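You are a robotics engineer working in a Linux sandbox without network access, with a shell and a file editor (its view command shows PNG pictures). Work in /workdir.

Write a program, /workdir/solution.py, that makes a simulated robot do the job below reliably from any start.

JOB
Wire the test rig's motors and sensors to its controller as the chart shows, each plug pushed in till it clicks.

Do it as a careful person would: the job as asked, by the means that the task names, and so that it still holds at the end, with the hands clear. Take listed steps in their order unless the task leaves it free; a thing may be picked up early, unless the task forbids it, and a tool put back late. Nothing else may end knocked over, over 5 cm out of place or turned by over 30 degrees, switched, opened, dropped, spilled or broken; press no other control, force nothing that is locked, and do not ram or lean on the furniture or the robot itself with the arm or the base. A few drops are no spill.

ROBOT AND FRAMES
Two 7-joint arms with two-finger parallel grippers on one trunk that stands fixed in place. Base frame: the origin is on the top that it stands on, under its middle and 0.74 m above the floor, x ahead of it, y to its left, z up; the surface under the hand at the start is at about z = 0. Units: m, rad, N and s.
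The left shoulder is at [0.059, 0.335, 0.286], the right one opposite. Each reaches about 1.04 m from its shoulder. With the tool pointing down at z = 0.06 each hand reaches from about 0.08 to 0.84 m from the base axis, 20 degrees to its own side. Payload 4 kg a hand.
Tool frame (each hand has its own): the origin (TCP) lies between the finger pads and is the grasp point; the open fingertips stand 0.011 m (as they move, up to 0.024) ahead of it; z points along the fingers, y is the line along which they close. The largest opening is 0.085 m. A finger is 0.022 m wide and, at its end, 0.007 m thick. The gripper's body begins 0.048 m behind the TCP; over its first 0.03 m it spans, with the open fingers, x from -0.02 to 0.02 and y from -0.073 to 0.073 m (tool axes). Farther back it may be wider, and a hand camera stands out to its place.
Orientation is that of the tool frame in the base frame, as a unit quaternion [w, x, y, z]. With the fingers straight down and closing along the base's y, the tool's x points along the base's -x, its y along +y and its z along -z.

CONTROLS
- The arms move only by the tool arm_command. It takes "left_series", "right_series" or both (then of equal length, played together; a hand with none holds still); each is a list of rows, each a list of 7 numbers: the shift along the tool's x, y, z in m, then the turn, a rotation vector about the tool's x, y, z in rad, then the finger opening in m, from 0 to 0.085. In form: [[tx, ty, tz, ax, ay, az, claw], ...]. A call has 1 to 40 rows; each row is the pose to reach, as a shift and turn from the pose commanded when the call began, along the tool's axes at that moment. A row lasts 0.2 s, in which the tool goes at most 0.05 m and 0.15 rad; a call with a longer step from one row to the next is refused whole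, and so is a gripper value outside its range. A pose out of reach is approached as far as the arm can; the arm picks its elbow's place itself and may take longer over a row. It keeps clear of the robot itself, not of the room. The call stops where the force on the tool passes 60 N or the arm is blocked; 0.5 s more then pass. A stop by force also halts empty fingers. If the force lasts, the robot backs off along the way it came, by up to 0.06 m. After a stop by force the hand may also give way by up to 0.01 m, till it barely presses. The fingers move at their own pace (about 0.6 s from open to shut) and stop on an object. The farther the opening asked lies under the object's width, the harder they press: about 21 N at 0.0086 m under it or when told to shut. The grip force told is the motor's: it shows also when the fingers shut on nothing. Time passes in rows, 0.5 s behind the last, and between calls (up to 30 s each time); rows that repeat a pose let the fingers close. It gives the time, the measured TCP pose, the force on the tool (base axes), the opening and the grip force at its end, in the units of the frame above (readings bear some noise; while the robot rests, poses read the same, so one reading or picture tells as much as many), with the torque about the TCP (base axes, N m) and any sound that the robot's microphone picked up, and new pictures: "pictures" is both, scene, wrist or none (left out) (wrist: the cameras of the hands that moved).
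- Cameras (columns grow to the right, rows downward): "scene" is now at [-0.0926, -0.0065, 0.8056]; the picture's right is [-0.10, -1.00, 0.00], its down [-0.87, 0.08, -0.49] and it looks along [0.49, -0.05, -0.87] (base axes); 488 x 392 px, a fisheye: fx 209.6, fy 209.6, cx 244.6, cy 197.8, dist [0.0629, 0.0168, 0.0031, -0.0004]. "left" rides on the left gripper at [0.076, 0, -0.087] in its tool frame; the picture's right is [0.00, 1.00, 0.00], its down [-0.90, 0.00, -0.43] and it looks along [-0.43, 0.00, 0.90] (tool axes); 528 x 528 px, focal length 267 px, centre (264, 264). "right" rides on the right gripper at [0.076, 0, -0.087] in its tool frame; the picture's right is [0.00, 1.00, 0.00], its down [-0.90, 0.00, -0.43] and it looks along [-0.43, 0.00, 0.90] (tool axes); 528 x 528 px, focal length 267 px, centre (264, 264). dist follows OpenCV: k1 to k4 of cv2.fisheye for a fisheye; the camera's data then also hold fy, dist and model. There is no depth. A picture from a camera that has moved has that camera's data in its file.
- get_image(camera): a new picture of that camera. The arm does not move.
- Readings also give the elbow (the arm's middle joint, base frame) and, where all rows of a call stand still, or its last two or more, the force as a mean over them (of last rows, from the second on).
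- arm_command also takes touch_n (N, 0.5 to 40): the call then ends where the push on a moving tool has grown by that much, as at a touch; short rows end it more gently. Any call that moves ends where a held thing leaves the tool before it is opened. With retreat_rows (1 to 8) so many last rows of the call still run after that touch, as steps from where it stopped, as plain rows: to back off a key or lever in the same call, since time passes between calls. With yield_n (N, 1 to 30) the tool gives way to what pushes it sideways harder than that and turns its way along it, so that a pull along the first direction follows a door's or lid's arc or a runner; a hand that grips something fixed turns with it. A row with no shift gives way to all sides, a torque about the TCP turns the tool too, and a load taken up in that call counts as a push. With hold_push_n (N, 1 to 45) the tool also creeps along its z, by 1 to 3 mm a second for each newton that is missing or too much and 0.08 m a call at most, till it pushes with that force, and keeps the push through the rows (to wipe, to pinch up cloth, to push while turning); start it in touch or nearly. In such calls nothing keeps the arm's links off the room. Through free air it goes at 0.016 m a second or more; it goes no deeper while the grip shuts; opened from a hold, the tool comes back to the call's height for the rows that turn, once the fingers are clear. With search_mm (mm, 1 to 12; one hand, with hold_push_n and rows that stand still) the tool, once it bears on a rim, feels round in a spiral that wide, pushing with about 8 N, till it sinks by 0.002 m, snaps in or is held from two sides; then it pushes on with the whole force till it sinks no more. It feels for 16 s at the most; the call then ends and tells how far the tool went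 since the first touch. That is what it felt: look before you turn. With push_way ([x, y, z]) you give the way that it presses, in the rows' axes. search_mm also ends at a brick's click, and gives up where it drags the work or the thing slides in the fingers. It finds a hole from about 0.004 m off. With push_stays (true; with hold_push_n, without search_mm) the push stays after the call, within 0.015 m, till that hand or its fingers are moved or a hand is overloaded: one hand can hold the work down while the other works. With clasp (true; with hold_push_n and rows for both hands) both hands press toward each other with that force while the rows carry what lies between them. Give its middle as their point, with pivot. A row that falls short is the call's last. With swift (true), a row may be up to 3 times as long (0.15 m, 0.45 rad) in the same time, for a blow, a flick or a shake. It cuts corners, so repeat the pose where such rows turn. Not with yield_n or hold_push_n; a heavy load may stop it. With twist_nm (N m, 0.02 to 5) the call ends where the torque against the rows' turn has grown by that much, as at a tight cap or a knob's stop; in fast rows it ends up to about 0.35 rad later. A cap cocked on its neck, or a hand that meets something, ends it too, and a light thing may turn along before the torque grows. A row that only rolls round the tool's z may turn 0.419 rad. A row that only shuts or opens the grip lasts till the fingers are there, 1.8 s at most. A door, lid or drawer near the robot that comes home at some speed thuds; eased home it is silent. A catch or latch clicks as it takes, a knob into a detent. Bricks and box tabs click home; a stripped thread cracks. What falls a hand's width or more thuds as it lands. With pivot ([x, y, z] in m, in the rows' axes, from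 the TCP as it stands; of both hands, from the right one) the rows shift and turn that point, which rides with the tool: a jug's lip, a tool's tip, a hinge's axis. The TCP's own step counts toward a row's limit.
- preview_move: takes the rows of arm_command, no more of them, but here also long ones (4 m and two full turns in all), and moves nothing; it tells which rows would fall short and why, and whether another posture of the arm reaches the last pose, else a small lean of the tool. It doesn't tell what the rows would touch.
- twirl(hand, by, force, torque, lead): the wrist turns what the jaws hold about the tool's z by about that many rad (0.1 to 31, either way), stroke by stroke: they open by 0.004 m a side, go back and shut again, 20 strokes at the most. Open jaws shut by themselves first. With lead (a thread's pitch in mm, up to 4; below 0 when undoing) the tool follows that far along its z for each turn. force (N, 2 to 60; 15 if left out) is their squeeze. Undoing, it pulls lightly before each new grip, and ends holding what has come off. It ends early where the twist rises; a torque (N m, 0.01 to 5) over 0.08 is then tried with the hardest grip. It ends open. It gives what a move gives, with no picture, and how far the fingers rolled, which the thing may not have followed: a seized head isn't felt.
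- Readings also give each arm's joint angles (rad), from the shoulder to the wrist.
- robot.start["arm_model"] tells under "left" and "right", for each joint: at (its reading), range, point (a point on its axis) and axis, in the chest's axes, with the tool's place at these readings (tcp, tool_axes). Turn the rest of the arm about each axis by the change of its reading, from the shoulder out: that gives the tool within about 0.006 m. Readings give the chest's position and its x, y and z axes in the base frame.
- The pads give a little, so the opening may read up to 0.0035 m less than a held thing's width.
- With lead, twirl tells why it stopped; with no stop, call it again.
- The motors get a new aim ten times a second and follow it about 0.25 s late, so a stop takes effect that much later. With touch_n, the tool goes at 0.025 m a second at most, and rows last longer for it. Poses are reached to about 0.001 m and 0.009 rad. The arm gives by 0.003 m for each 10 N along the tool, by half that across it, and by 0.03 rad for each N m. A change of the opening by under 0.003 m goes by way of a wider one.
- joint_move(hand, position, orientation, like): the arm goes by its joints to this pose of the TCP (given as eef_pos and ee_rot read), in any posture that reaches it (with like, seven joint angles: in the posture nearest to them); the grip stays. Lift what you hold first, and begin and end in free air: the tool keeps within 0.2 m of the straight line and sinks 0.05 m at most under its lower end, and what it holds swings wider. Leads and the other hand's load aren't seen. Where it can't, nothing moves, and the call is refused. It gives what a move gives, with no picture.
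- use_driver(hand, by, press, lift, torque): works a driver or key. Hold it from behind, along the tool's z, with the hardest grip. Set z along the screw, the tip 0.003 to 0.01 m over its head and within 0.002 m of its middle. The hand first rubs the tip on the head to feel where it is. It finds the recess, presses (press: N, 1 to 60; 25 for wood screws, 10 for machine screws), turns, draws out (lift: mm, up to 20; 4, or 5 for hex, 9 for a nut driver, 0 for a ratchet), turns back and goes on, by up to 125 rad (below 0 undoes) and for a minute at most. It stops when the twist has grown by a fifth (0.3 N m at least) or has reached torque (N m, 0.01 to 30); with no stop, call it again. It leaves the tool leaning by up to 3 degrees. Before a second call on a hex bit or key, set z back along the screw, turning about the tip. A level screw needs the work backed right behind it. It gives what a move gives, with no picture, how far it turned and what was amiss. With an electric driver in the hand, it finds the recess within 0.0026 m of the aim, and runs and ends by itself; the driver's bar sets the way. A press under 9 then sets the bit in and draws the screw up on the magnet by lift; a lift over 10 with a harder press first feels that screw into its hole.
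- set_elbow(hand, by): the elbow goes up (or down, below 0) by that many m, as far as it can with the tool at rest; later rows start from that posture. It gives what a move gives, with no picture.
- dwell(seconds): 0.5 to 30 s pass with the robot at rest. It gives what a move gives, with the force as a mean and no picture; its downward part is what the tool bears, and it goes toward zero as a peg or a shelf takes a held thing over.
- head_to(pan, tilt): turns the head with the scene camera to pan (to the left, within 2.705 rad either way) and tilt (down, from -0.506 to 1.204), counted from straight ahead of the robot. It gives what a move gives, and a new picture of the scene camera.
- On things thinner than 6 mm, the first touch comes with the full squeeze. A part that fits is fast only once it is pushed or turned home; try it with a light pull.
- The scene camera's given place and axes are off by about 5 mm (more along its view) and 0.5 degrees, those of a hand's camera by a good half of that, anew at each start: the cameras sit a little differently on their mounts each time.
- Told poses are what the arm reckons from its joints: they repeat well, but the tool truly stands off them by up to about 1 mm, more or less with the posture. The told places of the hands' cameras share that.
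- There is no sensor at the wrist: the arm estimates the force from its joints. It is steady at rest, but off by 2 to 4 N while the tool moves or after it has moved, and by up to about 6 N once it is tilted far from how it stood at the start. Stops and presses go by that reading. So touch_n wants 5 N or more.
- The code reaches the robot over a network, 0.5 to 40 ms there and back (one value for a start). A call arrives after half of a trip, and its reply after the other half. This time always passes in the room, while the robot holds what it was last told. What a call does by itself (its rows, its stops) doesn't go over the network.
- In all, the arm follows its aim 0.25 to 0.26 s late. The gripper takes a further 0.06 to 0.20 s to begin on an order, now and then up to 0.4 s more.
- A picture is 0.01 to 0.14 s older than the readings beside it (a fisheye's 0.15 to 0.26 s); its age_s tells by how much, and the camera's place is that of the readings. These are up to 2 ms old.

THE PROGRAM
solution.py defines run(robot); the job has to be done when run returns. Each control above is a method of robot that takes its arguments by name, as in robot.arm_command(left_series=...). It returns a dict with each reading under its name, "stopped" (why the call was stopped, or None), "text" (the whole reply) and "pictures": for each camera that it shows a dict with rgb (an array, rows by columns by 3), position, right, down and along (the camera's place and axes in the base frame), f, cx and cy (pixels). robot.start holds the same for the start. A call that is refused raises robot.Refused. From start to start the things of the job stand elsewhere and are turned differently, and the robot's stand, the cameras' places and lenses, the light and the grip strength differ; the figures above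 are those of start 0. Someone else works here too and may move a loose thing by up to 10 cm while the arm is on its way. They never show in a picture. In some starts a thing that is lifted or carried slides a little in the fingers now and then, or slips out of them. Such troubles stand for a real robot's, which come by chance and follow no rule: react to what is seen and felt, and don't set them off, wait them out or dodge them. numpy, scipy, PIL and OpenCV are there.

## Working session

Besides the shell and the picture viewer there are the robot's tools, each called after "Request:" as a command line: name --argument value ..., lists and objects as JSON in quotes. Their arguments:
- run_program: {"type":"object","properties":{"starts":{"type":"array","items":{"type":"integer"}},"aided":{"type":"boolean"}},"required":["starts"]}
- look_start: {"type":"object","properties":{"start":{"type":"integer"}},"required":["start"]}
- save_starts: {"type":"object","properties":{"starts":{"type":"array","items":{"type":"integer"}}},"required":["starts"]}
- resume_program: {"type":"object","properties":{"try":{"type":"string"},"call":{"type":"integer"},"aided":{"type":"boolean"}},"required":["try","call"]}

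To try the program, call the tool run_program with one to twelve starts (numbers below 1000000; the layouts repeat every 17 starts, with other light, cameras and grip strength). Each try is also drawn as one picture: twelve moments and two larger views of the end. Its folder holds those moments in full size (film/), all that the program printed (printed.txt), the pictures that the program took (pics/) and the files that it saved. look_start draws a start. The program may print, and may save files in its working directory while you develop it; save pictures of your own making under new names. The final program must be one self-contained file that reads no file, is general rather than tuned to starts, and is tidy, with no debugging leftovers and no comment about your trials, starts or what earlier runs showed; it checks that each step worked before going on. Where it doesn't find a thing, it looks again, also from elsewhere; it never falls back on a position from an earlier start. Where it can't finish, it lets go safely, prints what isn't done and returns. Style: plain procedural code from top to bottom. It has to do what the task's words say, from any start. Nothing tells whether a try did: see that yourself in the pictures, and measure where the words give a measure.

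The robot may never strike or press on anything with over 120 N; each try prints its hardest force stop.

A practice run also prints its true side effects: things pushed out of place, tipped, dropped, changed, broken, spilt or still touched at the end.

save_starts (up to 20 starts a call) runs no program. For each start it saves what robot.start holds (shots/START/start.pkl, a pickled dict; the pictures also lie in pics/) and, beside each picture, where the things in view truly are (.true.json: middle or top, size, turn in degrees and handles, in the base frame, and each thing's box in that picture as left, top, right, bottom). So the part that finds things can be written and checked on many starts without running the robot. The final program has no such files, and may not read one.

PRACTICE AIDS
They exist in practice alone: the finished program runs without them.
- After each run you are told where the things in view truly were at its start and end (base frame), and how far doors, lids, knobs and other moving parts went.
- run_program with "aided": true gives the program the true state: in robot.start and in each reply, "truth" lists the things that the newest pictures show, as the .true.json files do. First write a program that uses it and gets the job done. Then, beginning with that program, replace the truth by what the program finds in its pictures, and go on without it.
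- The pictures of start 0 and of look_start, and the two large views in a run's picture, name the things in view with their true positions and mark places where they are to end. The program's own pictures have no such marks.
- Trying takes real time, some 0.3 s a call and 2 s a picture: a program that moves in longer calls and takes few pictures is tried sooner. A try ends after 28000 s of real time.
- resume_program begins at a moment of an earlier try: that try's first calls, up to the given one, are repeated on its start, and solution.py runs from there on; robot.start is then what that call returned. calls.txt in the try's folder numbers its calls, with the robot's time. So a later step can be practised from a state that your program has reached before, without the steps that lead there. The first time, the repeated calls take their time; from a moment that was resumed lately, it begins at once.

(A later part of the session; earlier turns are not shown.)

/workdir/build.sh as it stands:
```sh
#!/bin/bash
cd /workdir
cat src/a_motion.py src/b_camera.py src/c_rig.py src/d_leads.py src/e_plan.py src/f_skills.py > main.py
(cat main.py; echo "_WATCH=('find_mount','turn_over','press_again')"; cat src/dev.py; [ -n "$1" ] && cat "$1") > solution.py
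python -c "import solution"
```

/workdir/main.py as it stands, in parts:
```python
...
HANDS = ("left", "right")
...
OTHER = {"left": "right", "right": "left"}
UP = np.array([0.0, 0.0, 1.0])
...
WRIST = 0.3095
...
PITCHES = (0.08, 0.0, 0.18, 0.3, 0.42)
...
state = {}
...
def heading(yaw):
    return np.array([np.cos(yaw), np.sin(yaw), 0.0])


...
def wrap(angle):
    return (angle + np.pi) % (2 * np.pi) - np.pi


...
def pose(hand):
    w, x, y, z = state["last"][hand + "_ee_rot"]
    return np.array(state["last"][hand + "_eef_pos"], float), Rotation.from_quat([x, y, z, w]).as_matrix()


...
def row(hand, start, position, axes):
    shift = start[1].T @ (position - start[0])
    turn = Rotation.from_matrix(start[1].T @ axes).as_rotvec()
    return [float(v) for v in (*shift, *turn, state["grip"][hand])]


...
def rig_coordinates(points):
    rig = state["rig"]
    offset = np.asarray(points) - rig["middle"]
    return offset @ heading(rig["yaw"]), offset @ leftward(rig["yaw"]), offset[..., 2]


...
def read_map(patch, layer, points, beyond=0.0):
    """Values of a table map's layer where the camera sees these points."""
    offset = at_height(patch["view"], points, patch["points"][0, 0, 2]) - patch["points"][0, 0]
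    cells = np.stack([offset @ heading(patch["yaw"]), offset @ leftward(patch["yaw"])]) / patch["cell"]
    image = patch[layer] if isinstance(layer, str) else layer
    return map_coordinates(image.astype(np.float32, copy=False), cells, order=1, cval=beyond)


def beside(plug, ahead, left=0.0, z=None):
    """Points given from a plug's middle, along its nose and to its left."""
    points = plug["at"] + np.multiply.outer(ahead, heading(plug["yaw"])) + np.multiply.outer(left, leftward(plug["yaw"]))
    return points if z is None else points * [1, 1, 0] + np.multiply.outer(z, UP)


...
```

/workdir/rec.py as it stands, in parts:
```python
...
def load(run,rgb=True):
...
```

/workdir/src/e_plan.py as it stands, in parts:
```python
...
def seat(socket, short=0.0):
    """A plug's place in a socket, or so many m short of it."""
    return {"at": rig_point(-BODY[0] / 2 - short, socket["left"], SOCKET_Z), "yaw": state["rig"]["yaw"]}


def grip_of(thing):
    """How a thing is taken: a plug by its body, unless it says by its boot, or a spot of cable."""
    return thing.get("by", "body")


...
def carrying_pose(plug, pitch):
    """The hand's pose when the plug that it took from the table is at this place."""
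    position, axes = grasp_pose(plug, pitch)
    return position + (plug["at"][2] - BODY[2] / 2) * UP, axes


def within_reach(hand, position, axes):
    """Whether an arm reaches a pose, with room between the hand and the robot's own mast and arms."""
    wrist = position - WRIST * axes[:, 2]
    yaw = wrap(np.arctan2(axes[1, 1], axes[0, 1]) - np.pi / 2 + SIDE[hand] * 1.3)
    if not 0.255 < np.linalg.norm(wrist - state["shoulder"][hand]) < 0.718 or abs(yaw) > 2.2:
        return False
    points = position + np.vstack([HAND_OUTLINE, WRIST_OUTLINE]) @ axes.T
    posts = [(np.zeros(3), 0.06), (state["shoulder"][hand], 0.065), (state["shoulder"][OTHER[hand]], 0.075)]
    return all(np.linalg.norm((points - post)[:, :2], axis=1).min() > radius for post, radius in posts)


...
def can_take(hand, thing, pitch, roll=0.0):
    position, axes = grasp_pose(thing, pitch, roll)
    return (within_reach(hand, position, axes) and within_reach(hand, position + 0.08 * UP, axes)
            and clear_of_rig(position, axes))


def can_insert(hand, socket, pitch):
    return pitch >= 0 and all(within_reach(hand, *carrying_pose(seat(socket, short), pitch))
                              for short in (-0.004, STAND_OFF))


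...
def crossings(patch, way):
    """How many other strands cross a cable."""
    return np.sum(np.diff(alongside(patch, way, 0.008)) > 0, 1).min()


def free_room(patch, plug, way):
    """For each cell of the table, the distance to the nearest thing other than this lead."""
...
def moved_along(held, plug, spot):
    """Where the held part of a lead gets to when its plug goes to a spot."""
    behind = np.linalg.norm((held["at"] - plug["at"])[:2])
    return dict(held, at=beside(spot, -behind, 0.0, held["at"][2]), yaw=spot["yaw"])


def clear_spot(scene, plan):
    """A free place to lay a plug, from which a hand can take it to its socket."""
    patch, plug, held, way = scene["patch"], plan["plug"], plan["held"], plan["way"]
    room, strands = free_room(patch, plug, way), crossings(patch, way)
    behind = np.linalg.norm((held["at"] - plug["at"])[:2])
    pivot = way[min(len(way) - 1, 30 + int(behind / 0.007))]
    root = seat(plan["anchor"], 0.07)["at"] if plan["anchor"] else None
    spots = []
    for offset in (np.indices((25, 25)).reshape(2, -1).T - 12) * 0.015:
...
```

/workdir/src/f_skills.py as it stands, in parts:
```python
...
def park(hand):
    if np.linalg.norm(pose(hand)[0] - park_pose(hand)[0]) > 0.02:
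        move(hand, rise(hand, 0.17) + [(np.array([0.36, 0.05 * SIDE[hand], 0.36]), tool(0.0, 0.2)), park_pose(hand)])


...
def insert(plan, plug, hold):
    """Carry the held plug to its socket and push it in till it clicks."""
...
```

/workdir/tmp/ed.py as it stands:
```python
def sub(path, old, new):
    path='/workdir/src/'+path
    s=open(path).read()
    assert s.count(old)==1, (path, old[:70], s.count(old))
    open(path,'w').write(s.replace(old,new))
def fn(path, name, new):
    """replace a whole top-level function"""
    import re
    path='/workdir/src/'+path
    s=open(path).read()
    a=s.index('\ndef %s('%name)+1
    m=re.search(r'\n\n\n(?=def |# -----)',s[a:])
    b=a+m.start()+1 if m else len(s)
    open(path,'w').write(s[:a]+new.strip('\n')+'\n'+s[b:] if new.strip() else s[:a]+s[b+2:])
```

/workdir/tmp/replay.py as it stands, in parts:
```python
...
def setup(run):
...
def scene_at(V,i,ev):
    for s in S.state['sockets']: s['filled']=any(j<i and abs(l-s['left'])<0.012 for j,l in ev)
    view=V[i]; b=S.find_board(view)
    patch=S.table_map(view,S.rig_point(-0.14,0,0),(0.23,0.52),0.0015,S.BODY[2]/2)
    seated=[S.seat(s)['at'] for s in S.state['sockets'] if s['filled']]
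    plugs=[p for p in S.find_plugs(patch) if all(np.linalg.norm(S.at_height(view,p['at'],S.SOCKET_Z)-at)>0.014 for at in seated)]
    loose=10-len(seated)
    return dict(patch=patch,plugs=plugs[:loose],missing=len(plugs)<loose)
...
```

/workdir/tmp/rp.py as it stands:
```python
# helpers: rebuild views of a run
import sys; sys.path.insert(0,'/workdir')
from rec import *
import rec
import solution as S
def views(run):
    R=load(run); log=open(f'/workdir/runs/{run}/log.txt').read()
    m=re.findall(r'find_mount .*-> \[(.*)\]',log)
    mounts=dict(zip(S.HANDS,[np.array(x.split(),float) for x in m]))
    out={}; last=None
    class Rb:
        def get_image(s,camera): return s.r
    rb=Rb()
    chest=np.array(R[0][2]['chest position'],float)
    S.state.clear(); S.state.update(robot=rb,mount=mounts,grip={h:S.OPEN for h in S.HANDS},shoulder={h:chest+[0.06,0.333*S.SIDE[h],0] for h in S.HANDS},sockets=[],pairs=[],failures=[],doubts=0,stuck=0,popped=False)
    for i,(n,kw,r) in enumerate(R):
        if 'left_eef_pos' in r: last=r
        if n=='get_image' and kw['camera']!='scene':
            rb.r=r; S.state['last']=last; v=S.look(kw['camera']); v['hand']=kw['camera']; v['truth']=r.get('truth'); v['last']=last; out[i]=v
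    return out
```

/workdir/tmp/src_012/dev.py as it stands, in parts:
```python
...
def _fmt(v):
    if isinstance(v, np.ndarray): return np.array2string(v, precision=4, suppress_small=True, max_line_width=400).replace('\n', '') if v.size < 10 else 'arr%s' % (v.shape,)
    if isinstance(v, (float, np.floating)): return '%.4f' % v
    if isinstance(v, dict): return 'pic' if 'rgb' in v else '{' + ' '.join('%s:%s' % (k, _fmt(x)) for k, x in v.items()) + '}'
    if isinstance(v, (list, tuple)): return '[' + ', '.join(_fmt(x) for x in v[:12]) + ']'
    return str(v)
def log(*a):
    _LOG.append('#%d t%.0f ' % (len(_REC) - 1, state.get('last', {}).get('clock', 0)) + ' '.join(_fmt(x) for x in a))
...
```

```bash
cd /workdir/tmp && cat > t14.py <<'E'
from replay import *
import glob
for s in range(17):
    run=sorted(glob.glob(f'/workdir/runs/01[12]_start{s}'))[-1].split('/')[-1]
    try: V,ov,ev=setup(run)
    except Exception as e: print(s,'err',e); continue
    o=[]
    for k in (0,1,7,8,9):
        so=S.state['sockets'][k]
        o.append(' '.join(h[0]+''.join('%d'%S.can_insert(h,so,p) for p in sorted(S.PITCHES)) for h in S.HANDS))
    sc=scene_at(V,ov[0],[])
    print(s,S._fmt(S.state['rig']['middle'][:2]),'%.2f'%S.state['rig']['yaw'],' | '.join(o))
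    print('    ',' '.join('(%.2f %.2f %.1f%s)'%(*p['at'][:2],p['yaw'],''.join(h[0] for h in S.HANDS if any(S.can_take(h,p,pi) for pi in (0,0.08,0.18,0.3)))) for p in sorted(sc['plugs'],key=lambda p:(p['yaw']>0,-p['at'][0]))))
E
python t14.py
```

```text
0 [ 0.3433 -0.0259] -0.03 l10000 r11111 | l11100 r11111 | l11111 r11000 | l11111 r10000 | l11110 r00000
     (0.29 -0.25 -1.6) (0.24 -0.25 -1.6l) (0.22 -0.19 -1.5l) (0.19 -0.33 -1.7) (0.10 -0.18 -1.7l) (0.28 0.18 1.6r) (0.25 0.19 1.6r) (0.22 0.25 1.6r) (0.19 0.24 1.6r) (0.09 0.08 1.9)
1 [0.388  0.0237] -0.03 l11000 r11111 | l11100 r11111 | l11111 r11111 | l11111 r11100 | l11111 r11000
     (0.35 -0.20 -1.6) (0.31 -0.20 -1.5l) (0.28 -0.24 -1.6l) (0.24 -0.26 -1.4l) (0.19 -0.16 -1.9l) (0.35 0.24 1.6) (0.31 0.24 1.6r) (0.28 0.20 1.5r) (0.25 0.27 1.5r) (0.21 0.18 1.5r)
2 [0.4073 0.0061] -0.05 l11100 r11111 | l11100 r11111 | l11111 r11111 | l11111 r11100 | l11111 r11000
     (0.35 -0.07 -1.8) (0.31 -0.30 -1.3l) (0.30 -0.21 -1.5l) (0.24 -0.24 -1.9l) (0.20 -0.14 -1.7l) (0.43 0.36 1.4) (0.31 0.22 1.5r) (0.27 0.18 1.8r) (0.21 0.30 1.6r) (0.18 0.12 1.8r)
3 [0.3751 0.0156] 0.01 l10000 r11111 | l11100 r11111 | l11111 r11110 | l11111 r11100 | l11111 r11000
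     (0.32 -0.21 -1.7) (0.32 -0.05 -1.6) (0.26 -0.17 -1.6l) (0.22 -0.11 -1.7l) (0.13 -0.18 -1.8l) (0.35 0.39 1.5) (0.34 0.23 1.5) (0.28 0.27 1.6r) (0.24 0.32 1.5r) (0.20 0.26 1.4r)
4 [0.3338 0.0987] -0.00 l00000 r00000 | l00000 r11110 | l11111 r11111 | l11111 r11111 | l11111 r11000
     (0.30 -0.13 -1.6) (0.27 -0.07 -1.4l) (0.26 -0.16 -1.4l) (0.19 -0.05 -1.6l) (0.14 -0.07 -1.5l) (0.31 0.31 1.6) (0.24 0.37 1.6r) (0.21 0.27 1.6r) (0.19 0.39 1.6) (0.13 0.37 1.6)
5 [0.3931 0.042 ] 0.02 l11000 r11111 | l11100 r11111 | l11111 r11111 | l11111 r11110 | l11111 r11100
     (0.34 -0.15 -1.6) (0.32 -0.23 -1.6l) (0.25 -0.07 -1.6l) (0.25 -0.17 -1.6l) (0.17 -0.06 -1.7l) (0.36 0.29 1.6) (0.32 0.21 1.6r) (0.28 0.27 1.5r) (0.27 0.37 1.6r) (0.22 0.38 1.5r)
6 [ 0.3864 -0.0119] -0.01 l11000 r11111 | l11100 r11111 | l11111 r11110 | l11111 r11100 | l11111 r11000
     (0.34 -0.20 -1.3) (0.30 -0.29 -1.7l) (0.27 -0.23 -1.5l) (0.25 -0.35 -1.4l) (0.24 -0.16 -1.5l) (0.34 0.14 1.5r) (0.31 0.23 1.6r) (0.26 0.21 1.5r) (0.20 0.28 1.6r) (0.17 0.09 1.8r)
7 [ 0.3308 -0.0969] 0.00 l11000 r11111 | l11111 r11111 | l11111 r10000 | l11110 r00000 | l00010 r00000
     (0.29 -0.37 -1.6) (0.24 -0.32 -1.5l) (0.21 -0.40 -1.6l) (0.17 -0.36 -1.4) (0.09 -0.21 -2.0l) (0.29 0.07 1.6) (0.23 0.03 1.6r) (0.21 0.21 1.3r) (0.21 0.12 1.6r) (0.08 0.07 1.7)Traceback (most recent call last):
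  File "/workdir/tmp/t14.py", line 9, in <module>
    so=S.state['sockets'][k]
       ~~~~~~~~~~~~~~~~~~^^^
IndexError: list index out of range
```

```bash
cd /workdir/tmp && ls ../shots; sed -i "s/    try: V,ov,ev=setup(run)/    try: V,ov,ev=setup(run); S.state['sockets'][9]/; s/for s in range(17)/for s in range(8,17)/" t14.py && python t14.py
```

```text
0
1
10
11
12
13
14
15
16
2
3
4
5
6
7
8
9
8 err list index out of range
9 [0.3993 0.0016] 0.02 l11000 r11111 | l11100 r11111 | l11111 r11111 | l11111 r11100 | l11111 r11100
     (0.36 -0.30 -1.6) (0.33 -0.15 -1.5l) (0.30 -0.29 -1.6l) (0.24 -0.14 -1.6l) (0.18 -0.30 -1.6) (0.36 0.14 1.6r) (0.31 0.29 1.6r) (0.29 0.15 1.6r) (0.24 0.30 1.6r) (0.18 0.14 1.6r)
10 [ 0.3506 -0.092 ] 0.01 l11000 r11111 | l11111 r11111 | l11111 r10000 | l11110 r10000 | l00000 r10000
     (0.30 -0.29 -1.7) (0.28 -0.40 -1.5l) (0.19 -0.19 -1.6l) (0.19 -0.31 -1.8l) (0.12 -0.24 -1.6l) (0.33 0.03 1.4) (0.30 0.14 1.4) (0.27 0.12 1.4r) (0.27 0.24 1.4r) (0.14 0.20 1.5r)
11 err list index out of range
12 [0.4005 0.1263] 0.08 l11000 r00000 | l11000 r01111 | l11111 r11111 | l11111 r11111 | l11111 r11111
     (0.41 -0.24 -1.4l) (0.26 -0.16 -1.7l) (0.25 -0.00 -1.5l) (0.22 -0.19 -1.7l) (0.14 -0.09 -1.8l) (0.34 0.20 1.8) (0.31 0.27 1.4r) (0.27 0.25 1.4r) (0.23 0.44 1.6r) (0.20 0.35 1.5)
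13 [0.395  0.0224] 0.01 l11000 r11111 | l11100 r11111 | l11111 r11111 | l11111 r11100 | l11111 r11100
     (0.35 -0.23 -1.5) (0.29 -0.13 -1.5l) (0.25 -0.22 -1.6l) (0.24 -0.15 -1.2l) (0.21 -0.26 -1.5l) (0.32 0.21 1.6r) (0.27 0.31 1.8r) (0.24 0.22 1.7r) (0.21 0.18 1.5r) (0.16 0.28 1.7)
14 [0.4043 0.0001] 0.01 l11000 r11111 | l11100 r11111 | l11111 r11111 | l11111 r11100 | l11111 r11100
     (0.35 -0.38 -1.5l) (0.33 -0.25 -1.8l) (0.29 -0.36 -1.6l) (0.24 -0.18 -1.6l) (0.18 -0.24 -1.5l) (0.37 0.07 1.2) (0.36 0.18 1.4) (0.31 0.04 1.3r) (0.25 0.26 1.5r) (0.13 0.20 1.7r)
15 [0.3954 0.0841] -0.03 l11000 r00001 | l11000 r11111 | l11111 r11111 | l11111 r11111 | l11111 r11100
     (0.35 -0.16 -1.5) (0.31 -0.22 -1.4l) (0.30 -0.07 -1.7l) (0.22 -0.14 -1.6l) (0.19 -0.27 -1.6l) (0.35 0.36 1.5) (0.33 0.27 1.7r) (0.25 0.21 1.6r) (0.23 0.30 1.6r) (0.21 0.17 1.6r)
16 [ 0.3879 -0.0237] 0.05 l11000 r11111 | l11110 r11111 | l11111 r11110 | l11111 r11100 | l11111 r11000
     (0.36 -0.14 -1.2) (0.33 -0.21 -1.5) (0.33 -0.28 -1.4l) (0.24 -0.19 -1.5l) (0.16 -0.11 -1.7l) (0.34 0.23 1.5) (0.30 0.29 1.6r) (0.28 0.15 1.7r) (0.22 0.25 1.6r) (0.20 0.33 1.5r)
```

Request:
save_starts --starts '[21,38,24,41]'

```text
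shots/21: start.pkl, pics/000_scene.true.json, pics/000_right.true.json, pics/000_left.true.json
shots/38: start.pkl, pics/000_scene.true.json, pics/000_right.true.json, pics/000_left.true.json
shots/24: start.pkl, pics/000_scene.true.json, pics/000_right.true.json, pics/000_left.true.json
shots/41: start.pkl, pics/000_scene.true.json, pics/000_right.true.json, pics/000_left.true.json
```

```bash
cd /workdir && python - <<'E'
import json,pickle
for s in (4,21,38,7,24,41):
    t=json.load(open(f'shots/{s}/pics/000_scene.true.json'))
    st=pickle.load(open(f'shots/{s}/start.pkl','rb'))
    t=t if isinstance(t,list) else t.get('things',t)
    print(s,st['chest position'],[ (x.get('name'),x.get('middle',x.get('top'))) for x in t][:5] if isinstance(t,list) else str(t)[:400])
E
ls -la src tmp/*.py | tail -50 | head -12
```

```text
4 [0.0002, 0.0, 0.2858] [('black lead', None), ('lead plug', None), ('black lead', None), ('lead plug', None), ('black lead', None)]
21 [0.0001, -0.0, 0.2859] [('black lead', None), ('lead plug', None), ('black lead', None), ('lead plug', None), ('lead plug', None)]
38 [-0.0, -0.0001, 0.2859] [('black lead', None), ('lead plug', None), ('black lead', None), ('lead plug', None), ('lead plug', None)]
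7 [-0.0001, 0.0001, 0.2857] [('black lead', None), ('lead plug', None), ('black lead', None), ('lead plug', None), ('black lead', None)]
24 [0.0, -0.0, 0.2858] [('black lead', None), ('lead plug', None), ('lead plug', None), ('black lead', None), ('lead plug', None)]
41 [-0.0001, 0.0, 0.2859] [('black lead', None), ('lead plug', None), ('black lead', None), ('lead plug', None), ('black lead', None)]
-rw-r--r-- 1 agent agent  2195 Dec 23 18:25 tmp/cal.py
-rw-r--r-- 1 agent agent  1241 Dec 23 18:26 tmp/cal2.py
-rw-r--r-- 1 agent agent  5828 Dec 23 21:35 tmp/e1.py
-rw-r--r-- 1 agent agent 11823 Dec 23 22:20 tmp/e2.py
-rw-r--r-- 1 agent agent  7343 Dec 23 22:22 tmp/e3.py
-rw-r--r-- 1 agent agent   534 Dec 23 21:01 tmp/ed.py
-rw-r--r-- 1 agent agent   832 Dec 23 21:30 tmp/ends.py
-rw-r--r-- 1 agent agent  2288 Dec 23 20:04 tmp/exp1.py
-rw-r--r-- 1 agent agent   717 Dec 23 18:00 tmp/grid.py
-rw-r--r-- 1 agent agent  1909 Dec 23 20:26 tmp/inhand.py
-rw-r--r-- 1 agent agent  1482 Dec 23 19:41 tmp/lay.py
-rw-r--r-- 1 agent agent  3035 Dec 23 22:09 tmp/lg.py
```

```bash
cd /workdir && python - <<'E'
import json,pickle
for s in (4,21,38,7,24,41):
    t=json.load(open(f'shots/{s}/pics/000_scene.true.json'))
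    t=t if isinstance(t,list) else t.get('things',t)
    if s==4: print(t[1])
    o=[]
    for x in t:
        p=[v for k,v in x.items() if isinstance(v,list) and len(v)==3 and k!='size']
        if 'lead' not in x['name'] or x['name']=='lead plug': o.append('%s %s'%(x['name'][:12],[round(v,3) for v in p[0][:2]] if p else ''))
    print(s,' | '.join(o)[:700])
E
```

```text
{'name': 'lead plug', 'centre': [0.145, -0.07, 0.007], 'size': [0.015, 0.013, 0.047], 'yaw': -178.0, 'tilt': 90, 'foot_top_z': [0.0, 0.013], 'box': [296, 231, 308, 239]}
4 lead plug [0.145, -0.07] | lead plug [0.192, -0.052] | lead plug [0.21, 0.277] | lead plug [0.256, -0.164] | lead plug [0.237, 0.369] | lead plug [0.269, -0.073] | lead plug [0.304, 0.31] | lead plug [0.303, -0.133] | wiring chart [0.582, 0.056] | test rig [0.393, 0.102] | cleaning cad [0.33, 0.585]
21 lead plug [0.145, -0.07] | lead plug [0.189, 0.391] | lead plug [0.192, -0.052] | lead plug [0.21, 0.277] | lead plug [0.256, -0.164] | lead plug [0.237, 0.369] | lead plug [0.269, -0.073] | lead plug [0.304, 0.31] | lead plug [0.303, -0.133] | test rig [0.393, 0.102] | wiring chart [0.582, 0.056]
38 lead plug [0.145, -0.07] | lead plug [0.189, 0.391] | lead plug [0.192, -0.052] | lead plug [0.21, 0.277] | lead plug [0.256, -0.164] | lead plug [0.237, 0.369] | lead plug [0.269, -0.073] | lead plug [0.304, 0.31] | lead plug [0.303, -0.133] | test rig [0.393, 0.102] | cleaning cad [0.33, 0.585]
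7 lead plug [0.079, 0.068] | lead plug [0.216, 0.21] | lead plug [0.235, 0.037] | lead plug [0.214, -0.403] | lead plug [0.21, 0.123] | lead plug [0.24, -0.317] | lead plug [0.294, 0.074] | lead plug [0.289, -0.369] | test rig [0.391, -0.095] | wiring chart [0.582, -0.175]
24 lead plug [0.079, 0.068] | lead plug [0.169, -0.362] | lead plug [0.094, -0.215] | lead plug [0.235, 0.037] | lead plug [0.214, -0.403] | lead plug [0.21, 0.123] | lead plug [0.24, -0.316] | lead plug [0.289, -0.369] | wiring chart [0.582, -0.175] | test rig [0.391, -0.095]
41 lead plug [0.079, 0.068] | lead plug [0.094, -0.215] | lead plug [0.214, -0.403] | lead plug [0.24, -0.316] | lead plug [0.289, -0.369] | wiring chart [0.582, -0.175] | test rig [0.391, -0.095]
```

```bash
cd /workdir && cat > tmp/exp2.py <<'E'

def wire():
    for hand in HANDS:
        park(hand)
    for k in (0, 9):
        socket = state["sockets"][k]
        for hand in HANDS:
            for pitch in (-0.1, -0.05, 0.0, 0.05, 0.1, 0.15, 0.2, 0.25, 0.3, 0.35, 0.42):
                poses = [carrying_pose(seat(socket, short), pitch) for short in (0.036, 0.028, 0.0175, -0.008)]
                poses = [(poses[0][0] + 0.034 * UP, poses[0][1])] + poses
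                d = [np.linalg.norm(p - WRIST * a[:, 2] - state["shoulder"][hand]) for p, a in poses]
                post = [np.linalg.norm((p - WRIST * a[:, 2] - state["shoulder"][OTHER[hand]])[:2]) for p, a in poses]
                start = pose(hand)
                r = state["robot"].preview_move(**{hand + "_series": [row(hand, start, *e) for e in poses]})
                t = r["text"]
                log("RES", k, hand, pitch, np.array(d), "post %.3f" % post[1], t[t.find("(row"):][:330].replace("\n", " ") if "fall short" in t else "ok")
E
./build.sh tmp/exp2.py
```

```text
(no output)
```

Request:
run_program --starts '[4,10,15]' --aided true

```text
start 4: the program ran to its end; ended at 61 s after 70 calls; force stops 0; side effects: none; picture: runs/014_start4/film.png
truly, at the start (base frame, m): black lead middle [0.136, 0.151, 0.003]; lead plug middle [0.145, -0.07, 0.007], turned -178.0 degrees; black lead middle [0.191, 0.169, 0.003]; lead plug middle [0.192, -0.052, 0.007], turned -180.0 degrees; black lead middle [0.231, 0.056, 0.003]; lead plug middle [0.21, 0.277, 0.007], turned 6.0 degrees; lead plug middle [0.256, -0.164, 0.007], turned -171.0 degrees; black lead middle [0.248, 0.147, 0.003]; lead plug middle [0.237, 0.369, 0.007], turned 2.0 degrees; lead plug middle [0.269, -0.073, 0.007], turned -170.0 degrees; black lead middle [0.304, 0.088, 0.003]; lead plug middle [0.304, 0.31, 0.007], turned 0.0 degrees; lead plug middle [0.303, -0.133, 0.007], turned 180.0 degrees; wiring chart middle [0.582, 0.056, 0.133], turned -92.0 degrees; test rig middle [0.393, 0.102, 0.043], turned -90.0 degrees; cleaning caddy middle [0.33, 0.585, 0.023], turned -90.0 degrees
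truly, at the end (base frame, m): black lead middle [0.136, 0.151, 0.003]; lead plug middle [0.145, -0.07, 0.007], turned -178.0 degrees; black lead middle [0.191, 0.169, 0.003]; lead plug middle [0.192, -0.052, 0.007], turned -180.0 degrees; black lead middle [0.231, 0.056, 0.003]; lead plug middle [0.256, -0.164, 0.007], turned -171.0 degrees; black lead middle [0.248, 0.147, 0.003]; lead plug middle [0.269, -0.073, 0.007], turned -170.0 degrees; black lead middle [0.304, 0.088, 0.003]; lead plug middle [0.303, -0.133, 0.007], turned 180.0 degrees
[0, 0, 0, 0, 0, 0, 0, 0, 0, 0]

start 10: the program ran to its end; ended at 75 s after 70 calls; force stops 0; side effects: none; picture: runs/014_start10/film.png
truly, at the start (base frame, m): black lead middle [0.127, -0.02, 0.003]; lead plug middle [0.137, 0.201, 0.007], turned -3.0 degrees; lead plug middle [0.117, -0.242, 0.007], turned 177.0 degrees; black lead middle [0.231, 0.022, 0.003]; lead plug middle [0.266, 0.24, 0.007], turned -8.0 degrees; lead plug middle [0.194, -0.194, 0.007], turned 177.0 degrees; black lead middle [0.297, -0.183, 0.004]; lead plug middle [0.329, 0.035, 0.007], turned -7.0 degrees; lead plug middle [0.277, -0.402, 0.007], turned -178.0 degrees; black lead middle [0.229, -0.096, 0.003]; lead plug middle [0.268, 0.122, 0.007], turned -10.0 degrees; lead plug middle [0.186, -0.313, 0.007], turned 167.0 degrees; black lead middle [0.296, -0.077, 0.003]; lead plug middle [0.296, 0.143, 0.007], turned -8.0 degrees; lead plug middle [0.298, -0.298, 0.007], turned 173.0 degrees; wiring chart middle [0.59, -0.074, 0.133], turned -91.0 degrees
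truly, at the end (base frame, m): black lead middle [0.127, -0.02, 0.003]; lead plug middle [0.137, 0.201, 0.007], turned -3.0 degrees; lead plug middle [0.117, -0.242, 0.007], turned 177.0 degrees; black lead middle [0.231, 0.022, 0.003]; lead plug middle [0.266, 0.24, 0.007], turned -8.0 degrees; lead plug middle [0.194, -0.194, 0.007], turned 177.0 degrees; black lead middle [0.297, -0.183, 0.004]; lead plug middle [0.329, 0.035, 0.007], turned -7.0 degrees; lead plug middle [0.277, -0.402, 0.007], turned -178.0 degrees; black lead middle [0.229, -0.096, 0.003]; lead plug middle [0.268, 0.122, 0.007], turned -10.0 degrees; lead plug middle [0.186, -0.313, 0.007], turned 167.0 degrees; black lead middle [0.296, -0.077, 0.003]; lead plug middle [0.296, 0.143, 0.007], turned -8.0 degrees; lead plug middle [0.298, -0.298, 0.007], turned 173.0 degrees
[0, 0, 0, 0, 0, 0, 0, 0, 0, 0]

start 15: the program ran to its end; ended at 65 s after 71 calls; force stops 0; side effects: none; picture: runs/014_start15/film.png
truly, at the start (base frame, m): black lead middle [0.203, -0.055, 0.003]; lead plug middle [0.211, 0.166, 0.007], turned 0.0 degrees; lead plug middle [0.189, -0.276, 0.007], turned 176.0 degrees; black lead middle [0.227, 0.077, 0.003]; lead plug middle [0.229, 0.299, 0.007], turned -1.0 degrees; lead plug middle [0.223, -0.144, 0.007], turned 179.0 degrees; black lead middle [0.279, -0.011, 0.003]; lead plug middle [0.252, 0.209, 0.007], turned 7.0 degrees; lead plug middle [0.305, -0.231, 0.007], turned -173.0 degrees; black lead middle [0.326, 0.14, 0.003]; lead plug middle [0.349, 0.36, 0.007], turned -6.0 degrees; lead plug middle [0.302, -0.08, 0.007], turned 174.0 degrees; black lead middle [0.341, 0.052, 0.003]; lead plug middle [0.328, 0.273,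 0.007], turned 7.0 degrees; lead plug middle [0.35, -0.169, 0.007], turned -177.0 degrees; test rig middle [0.456, 0.08, 0.043], turned -92.0 degrees
truly, at the end (base frame, m): black lead middle [0.203, -0.055, 0.003]; lead plug middle [0.211, 0.166, 0.007], turned 0.0 degrees; lead plug middle [0.189, -0.276, 0.007], turned 176.0 degrees; black lead middle [0.227, 0.077, 0.003]; lead plug middle [0.223, -0.144, 0.007], turned 179.0 degrees; black lead middle [0.279, -0.011, 0.003]; lead plug middle [0.305, -0.231, 0.007], turned -173.0 degrees; black lead middle [0.326, 0.14, 0.003]; lead plug middle [0.302, -0.08, 0.007], turned 174.0 degrees; black lead middle [0.341, 0.052, 0.003]; lead plug middle [0.35, -0.169, 0.007], turned -177.0 degrees
[0, 0, 0, 0, 0, 0, 0, 0, 0, 0]
```

```bash
cd /workdir && grep -h RES runs/014_start4/log.txt | sed 's/^#[0-9]* t[0-9]* RES //' | head -22 | cut -c1-260; echo; grep -h RES runs/014_start10/log.txt | sed 's/^#[0-9]* t[0-9]* RES //' | tail -22 | cut -c1-200
```

```text
0 left -0.1000 [0.282  0.27   0.2776 0.2875 0.3119] post 0.744 ok
0 left -0.0500 [0.2674 0.2545 0.262  0.2719 0.2962] post 0.739 ok
0 left 0.0000 [0.2525 0.2389 0.2463 0.2562 0.2802] post 0.734 ok
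0 left 0.0500 [0.238  0.2235 0.2309 0.2406 0.2645] post 0.729 (row 2: joint 4 at its end (1 is at the shoulder); short by 0.022 m and 0.0 rad; another posture of the arm reaches the last pose)
0 left 0.1000 [0.2235 0.208  0.2153 0.2249 0.2486] post 0.724 (row 1: joint 4 at its end (1 is at the shoulder); short by 0.017 m and 0.017 rad; another posture of the arm reaches the last pose)
0 left 0.1500 [0.2088 0.1925 0.1997 0.2092 0.2327] post 0.720 (row 1: joint 4 at its end (1 is at the shoulder); short by 0.041 m and 0.035 rad; another posture of the arm reaches the last pose)
0 left 0.2000 [0.1941 0.1769 0.184  0.1934 0.2166] post 0.716 (row 1: joint 4 at its end (1 is at the shoulder); short by 0.061 m and 0.035 rad; no clear posture reaches the last pose from here; it does with the tool turned by [-0.262, 0.0, -0.052] rad about t
0 left 0.2500 [0.1794 0.1613 0.1682 0.1775 0.2005] post 0.713 (row 1: joint 4, 5 at its end (1 is at the shoulder); short by 0.095 m and 0.07 rad; no clear posture reaches the last pose from here; it does with the tool turned by [-0.175, 0.192, -0.052] rad abo
0 left 0.3000 [0.1646 0.1456 0.1525 0.1616 0.1844] post 0.710 (row 1: joint 4, 5 at its end (1 is at the shoulder); short by 0.108 m and 0.07 rad; no clear posture reaches the last pose from here; it does with the tool turned by [-0.175, 0.192, -0.052] rad abo
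0 left 0.3500 [0.1499 0.13   0.1367 0.1457 0.1682] post 0.708 (row 1: joint 4, 5 at its end (1 is at the shoulder); short by 0.119 m and 0.052 rad; no clear posture reaches the last pose from here; it does with the tool turned by [-0.175, 0.192, -0.07] rad abo
0 left 0.4200 [0.1295 0.1083 0.1147 0.1235 0.1457] post 0.705 (row 1: joint 4, 5 at its end (1 is at the shoulder); short by 0.141 m and 0.07 rad; no clear posture reaches the last pose from here; it does with the tool turned by [-0.471, 0.0, -0.209] rad about
0 right -0.1000 [0.7533 0.7489 0.7516 0.7554 0.765 ] post 0.258 (row 1: joint 4 at its end (1 is at the shoulder); short by 0.025 m and 0.017 rad; no clear posture reaches the last pose from here; it does with the tool turned by [0.524, 0.0, -0.052] rad about 
0 right -0.0500 [0.7479 0.7434 0.746  0.7496 0.7587] post 0.241 (row 1: joint 4 at its end (1 is at the shoulder); short by 0.013 m and 0.017 rad; no clear posture reaches the last pose from here; it does with the tool turned by [0.262, 0.0, -0.017] rad about 
0 right 0.0000 [0.7428 0.7382 0.7407 0.744  0.7526] post 0.225 (row 1: joint 4 at its end (1 is at the shoulder); short by 0.008 m and 0.0 rad; no clear posture reaches the last pose from here; it does with the tool turned by [0.262, 0.0, 0.0] rad about the ba
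0 right 0.0500 [0.738  0.7334 0.7357 0.7388 0.7469] post 0.208 (row 5: joint 4 at its end (1 is at the shoulder); short by 0.026 m and 0.0 rad; no clear posture reaches the last pose from here; it does with the tool turned by [0.262, 0.0, 0.017] rad about the 
0 right 0.1000 [0.7334 0.7288 0.731  0.7338 0.7414] post 0.192 (row 5: joint 4 at its end (1 is at the shoulder); short by 0.009 m and 0.0 rad; no clear posture reaches the last pose from here; it does with the tool turned by [0.262, 0.0, 0.017] rad about the 
0 right 0.1500 [0.7291 0.7246 0.7265 0.7292 0.7363] post 0.175 ok
0 right 0.2000 [0.725  0.7206 0.7224 0.7248 0.7313] post 0.159 ok
0 right 0.2500 [0.7212 0.7169 0.7185 0.7207 0.7267] post 0.143 ok
0 right 0.3000 [0.7177 0.7136 0.715  0.717  0.7225] post 0.128 ok
0 right 0.3500 [0.7145 0.7105 0.7118 0.7136 0.7185] post 0.113 ok
0 right 0.4200 [0.7105 0.7069 0.7079 0.7094 0.7136] post 0.092 (row 1: the arm would meet the other arm; short by 0.012 m and 0.0 rad; another posture of the arm reaches the last pose)

9 left -0.1000 [0.7547 0.7503 0.7532 0.757  0.767 ] post 0.277 (row 1: joint 4 at its end (1 is at the shoulder); short by 0.025 m and 0.035 rad; no clear posture reaches the last pose from here; it d
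9 left -0.0500 [0.7491 0.7447 0.7474 0.751  0.7605] post 0.261 (row 1: joint 4 at its end (1 is at the shoulder); short by 0.013 m and 0.017 rad; no clear posture reaches the last pose from here; it d
9 left 0.0000 [0.7437 0.7392 0.7418 0.7452 0.7542] post 0.244 (row 1: joint 4 at its end (1 is at the shoulder); short by 0.007 m and 0.0 rad; no clear posture reaches the last pose from here; it does
9 left 0.0500 [0.7387 0.7342 0.7366 0.7398 0.7483] post 0.227 (row 5: joint 4 at its end (1 is at the shoulder); short by 0.025 m and 0.0 rad; no clear posture reaches the last pose from here; it does
9 left 0.1000 [0.7339 0.7294 0.7316 0.7346 0.7426] post 0.211 (row 5: joint 4 at its end (1 is at the shoulder); short by 0.008 m and 0.0 rad; no clear posture reaches the last pose from here; it does
9 left 0.1500 [0.7294 0.7249 0.7269 0.7297 0.7372] post 0.195 ok
9 left 0.2000 [0.7251 0.7207 0.7226 0.7251 0.732 ] post 0.178 ok
9 left 0.2500 [0.7211 0.7168 0.7185 0.7208 0.7272] post 0.162 ok
9 left 0.3000 [0.7173 0.7132 0.7147 0.7169 0.7227] post 0.147 ok
9 left 0.3500 [0.7139 0.7099 0.7113 0.7132 0.7185] post 0.131 ok
9 left 0.4200 [0.7095 0.706  0.7071 0.7087 0.7133] post 0.110 ok
9 right -0.1000 [0.3    0.2887 0.2963 0.3064 0.3309] post 0.746 ok
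9 right -0.0500 [0.2851 0.2731 0.2807 0.2907 0.3151] post 0.740 ok
9 right 0.0000 [0.27   0.2573 0.2648 0.2748 0.299 ] post 0.735 ok
9 right 0.0500 [0.2552 0.2417 0.2492 0.259  0.2832] post 0.730 ok
9 right 0.1000 [0.2403 0.226  0.2334 0.2432 0.2672] post 0.725 (row 2: joint 4 at its end (1 is at the shoulder); short by 0.018 m and 0.0 rad; another posture of the arm reaches the last pose)
9 right 0.1500 [0.2253 0.2102 0.2175 0.2272 0.2511] post 0.721 (row 1: joint 4 at its end (1 is at the shoulder); short by 0.013 m and 0.0 rad; another posture of the arm reaches the last pose)
9 right 0.2000 [0.2101 0.1943 0.2016 0.2112 0.2349] post 0.717 (row 1: joint 4 at its end (1 is at the shoulder); short by 0.037 m and 0.017 rad; another posture of the arm reaches the last pose)
9 right 0.2500 [0.195  0.1784 0.1856 0.1951 0.2186] post 0.713 (row 1: joint 4 at its end (1 is at the shoulder); short by 0.06 m and 0.035 rad; no clear posture reaches the last pose from here; it do
9 right 0.3000 [0.1797 0.1625 0.1696 0.179  0.2023] post 0.710 (row 1: joint 4, 5 at its end (1 is at the shoulder); short by 0.095 m and 0.07 rad; no clear posture reaches the last pose from here; it
9 right 0.3500 [0.1644 0.1465 0.1535 0.1628 0.186 ] post 0.707 (row 1: joint 4 at its end (1 is at the shoulder); short by 0.096 m and 0.052 rad; no clear posture reaches the last pose from here; it d
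9 right 0.4200 [0.143  0.1242 0.1311 0.1403 0.1633] post 0.704 (row 1: joint 4, 5 at its end (1 is at the shoulder); short by 0.129 m and 0.07 rad; no clear posture reaches the last pose from here; it
```

```bash
cd /workdir && cat > tmp/e4.py <<'E'
import sys; sys.path.insert(0,'/workdir/tmp')
from ed import *
sub('e_plan.py','0.255 < np.linalg.norm(wrist - state["shoulder"][hand]) < 0.718','0.252 < np.linalg.norm(wrist - state["shoulder"][hand]) < 0.725')
fn('e_plan.py','clear_spot','''
def likely_spots(scene, plan):
    """Places to which a plug could be shifted: their cost, the place, and the yaw that it will spring back to."""
    patch, plug, held, way = scene["patch"], plan["plug"], plan["held"], plan["way"]
    room, strands = free_room(patch, plug, way), crossings(patch, way)
    behind = np.linalg.norm((held["at"] - plug["at"])[:2])
    pivot = way[min(len(way) - 1, 30 + int(behind / 0.007))]
    root = seat(plan["anchor"], 0.07)["at"] if plan["anchor"] else None
    spots = []
    for offset in (np.indices((25, 25)).reshape(2, -1).T - 12) * 0.015:
        at = plug["at"] + [*offset, 0.0]
        natural = np.arctan2(*(plug["at"] - at if behind > 0.09 else at - pivot)[1::-1])
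        for bend in (0.0,) if grip_of(held) == "cable" else (0.0, 0.5, -0.5):
            spot = {"at": at, "yaw": natural + bend}
            end = moved_along(held, plug, spot)["at"]
            if np.linalg.norm(offset) < 0.035 or abs(wrap(spot["yaw"] - held["yaw"])) > 1.3 + abs(bend):
                continue
            if root is not None and np.linalg.norm(end - root) > max(0.29 - behind, np.linalg.norm(held["at"] - root)):
                continue
            free = read_map(patch, room, beside(spot, np.linspace(-0.025, 0.02, 5))).min()
            tail = read_map(patch, room, beside(spot, np.linspace(-0.065, -0.03, 6))).min()
            outward = max(0.0, rig_coordinates(held["at"])[0] - rig_coordinates(end)[0])
            pushed = max(0.0, np.linalg.norm(plug["at"] - pivot) - np.linalg.norm(at - pivot)) * (behind <= 0.09)
            cost = (2 * np.linalg.norm(offset) + 3 * pushed + 40 * max(0, 0.028 - free) + 20 * max(0, 0.012 - tail)
                    + 15 * max(0, rig_coordinates(at)[0] + 0.09) + 3 * outward * min(strands, 3) + 0.4 * abs(bend))
            spots.append((cost, spot, wrap(natural + bend / 2)))
    return spots


def clear_spot(scene, plan):
    """A free place to lay a plug, from which a hand can take it to its socket, or at least shift it on."""
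    inserters = [(hand, pitch) for pitch in PITCHES for hand in HANDS if can_insert(hand, plan["socket"], pitch)]
    spots = likely_spots(scene, plan)
    ranked = [(cost, spot, yaw, inserters) for cost, spot, yaw in spots]
    ranked += [(cost + 2.5 + abs(yaw), spot, yaw, [(hand, PITCHES[0]) for hand in HANDS]) for cost, spot, yaw in spots]
    for cost, spot, yaw, takers in sorted(ranked, key=lambda entry: entry[0]):
        margins = [{"at": spot["at"] + 0.015 * heading(turn), "yaw": yaw} for turn in np.arange(4) * np.pi / 2]
        if (can_take(plan["hand"], moved_along(plan["held"], plan["plug"], spot), plan["pitch"], plan["roll"])
                and all(any(can_take(hand, near, pitch) for hand, pitch in takers) for near in margins)):
            return cost, spot
    return np.inf, None
''')
E
python tmp/e4.py && ./build.sh && cd tmp && python replay.py 012_start4 240 274; for s in 0 4 7 10; do python replay.py 011_start$s 0 400 2>&1 | head -1;done;  python replay.py 012_start12 0 100
```

```text
247 shift right {at:[0.1159 0.2195 0.002 ] yaw:1.6992 by:cable} 0.0 0.0 s 0.267 c 4.75 True {at:[0.0213 0.2355 0.0065] yaw:0.9098} t 2.4 0.6
    totals [] 5.3951 0.0000
271 shift right {at:[0.1136 0.2171 0.002 ] yaw:2.1689 by:cable} 0.0 0.0 s 0.267 c 1.67 True {at:[0.1251 0.2295 0.0065] yaw:1.5708} t 2.5 0.2
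    totals [] 5.1025 0.0000
273 shift right {at:[0.1191 0.2079 0.002 ] yaw:2.2580 by:cable} 0.0 0.0 s 0.267 c 1.63 True {at:[0.1851 0.2436 0.0065] yaw:1.9196} t 3.3 0.1
28 insert right {at:[0.2838 0.1838 0.0065] yaw:1.5858 sure:0.9843} 0.08 0.0 s 0.184 c 0.31 True None t 5.9 2.5
25 NO PLAN
27 shift left {at:[ 0.2901 -0.3678  0.0065] yaw:-1.5858 sure:0.9286} 0.0 0.33 s -0.199 c 0.20 True {at:[ 0.2451 -0.3678  0.0065] yaw:-2.3402} t 5.0 1.9
Traceback (most recent call last):
50 insert left {at:[ 0.4139 -0.2369  0.0065] yaw:-1.4194 sure:0.9050} 0.08 0.0 s -0.200 c -0.63 True None t 4.1 1.0
52 insert left {at:[ 0.4139 -0.2372  0.0065] yaw:-1.4194 sure:0.9113} 0.08 0.0 s -0.200 c -0.61 True None t 4.2 1.1
```

```bash
cd /workdir && cat > tmp/e5.py <<'E'
import sys; sys.path.insert(0,'/workdir/tmp')
from ed import *
fn('e_plan.py','likely_spots','''
def likely_spots(scene, plan):
    """Places to which a plug could be shifted: their cost, the place, and the yaw that it will spring back to."""
    patch, plug, held, way = scene["patch"], plan["plug"], plan["held"], plan["way"]
    room, strands = free_room(patch, plug, way), crossings(patch, way)
    behind = np.linalg.norm((held["at"] - plug["at"])[:2])
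    pivot = way[min(len(way) - 1, 30 + int(behind / 0.007))]
    root = seat(plan["anchor"], 0.07)["at"] if plan["anchor"] else None
    spots = []
    for offset in (np.indices((25, 25)).reshape(2, -1).T - 12) * 0.015:
        at = plug["at"] + [*offset, 0.0]
        spot = {"at": at, "yaw": np.arctan2(*(plug["at"] - at if behind > 0.09 else at - pivot)[1::-1])}
        end = moved_along(held, plug, spot)["at"]
        if np.linalg.norm(offset) < 0.035 or abs(wrap(spot["yaw"] - held["yaw"])) > 1.3 or min(at[0], end[0]) < 0.08:
            continue
        if root is not None and np.linalg.norm(end - root) > max(0.29 - behind, np.linalg.norm(held["at"] - root)):
            continue
        free = read_map(patch, room, beside(spot, np.linspace(-0.025, 0.02, 5))).min()
        tail = read_map(patch, room, beside(spot, np.linspace(-0.065, -0.03, 6))).min()
        outward = max(0.0, rig_coordinates(held["at"])[0] - rig_coordinates(end)[0])
        pushed = max(0.0, np.linalg.norm(plug["at"] - pivot) - np.linalg.norm(at - pivot)) * (behind <= 0.09)
        cost = (2 * np.linalg.norm(offset) + 3 * pushed + 40 * max(0, 0.028 - free) + 20 * max(0, 0.012 - tail)
                + 15 * max(0, rig_coordinates(at)[0] + 0.09) + 3 * outward * min(strands, 3))
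        for bend in (0.0,) if grip_of(held) == "cable" else (0.0, 0.5, -0.5):
            spots.append((cost + 0.6 * abs(bend), dict(spot, yaw=wrap(spot["yaw"] + bend)), wrap(spot["yaw"] + bend / 2)))
    return spots
''')
E
python tmp/e5.py && ./build.sh && cd tmp && python replay.py 012_start4 240 272;  python replay.py 011_start7 0 60
```

```text
247 shift right {at:[0.1159 0.2195 0.002 ] yaw:1.6992 by:cable} 0.0 0.0 s 0.267 c 4.81 True {at:[0.1863 0.2205 0.0065] yaw:1.9513} t 1.4 0.5
    totals [] 5.3951 0.0000
271 shift right {at:[0.1136 0.2171 0.002 ] yaw:2.1689 by:cable} 0.0 0.0 s 0.267 c 1.67 True {at:[0.1251 0.2295 0.0065] yaw:1.5708} t 1.4 0.1
27 shift left {at:[ 0.2901 -0.3678  0.0065] yaw:-1.5858 sure:0.9286} 0.0 0.33 s -0.199 c 0.28 True {at:[ 0.2451 -0.3678  0.0065] yaw:-2.3402} t 4.4 1.3
29 shift left {at:[ 0.2904 -0.3687  0.0065] yaw:-1.6008 sure:0.9553} 0.0 0.33 s -0.199 c 0.28 True {at:[ 0.2454 -0.3687  0.0065] yaw:-2.3366} t 4.7 1.2
    totals [17.841  18.0541] 0.8813 -0.0000
55 shift right {at:[0.2919 0.0678 0.0065] yaw:1.3144 sure:0.9433} 0.3 0.0 s -0.065 c 0.91 True {at:[0.2619 0.0378 0.0065] yaw:1.4251} t 4.2 0.3
```

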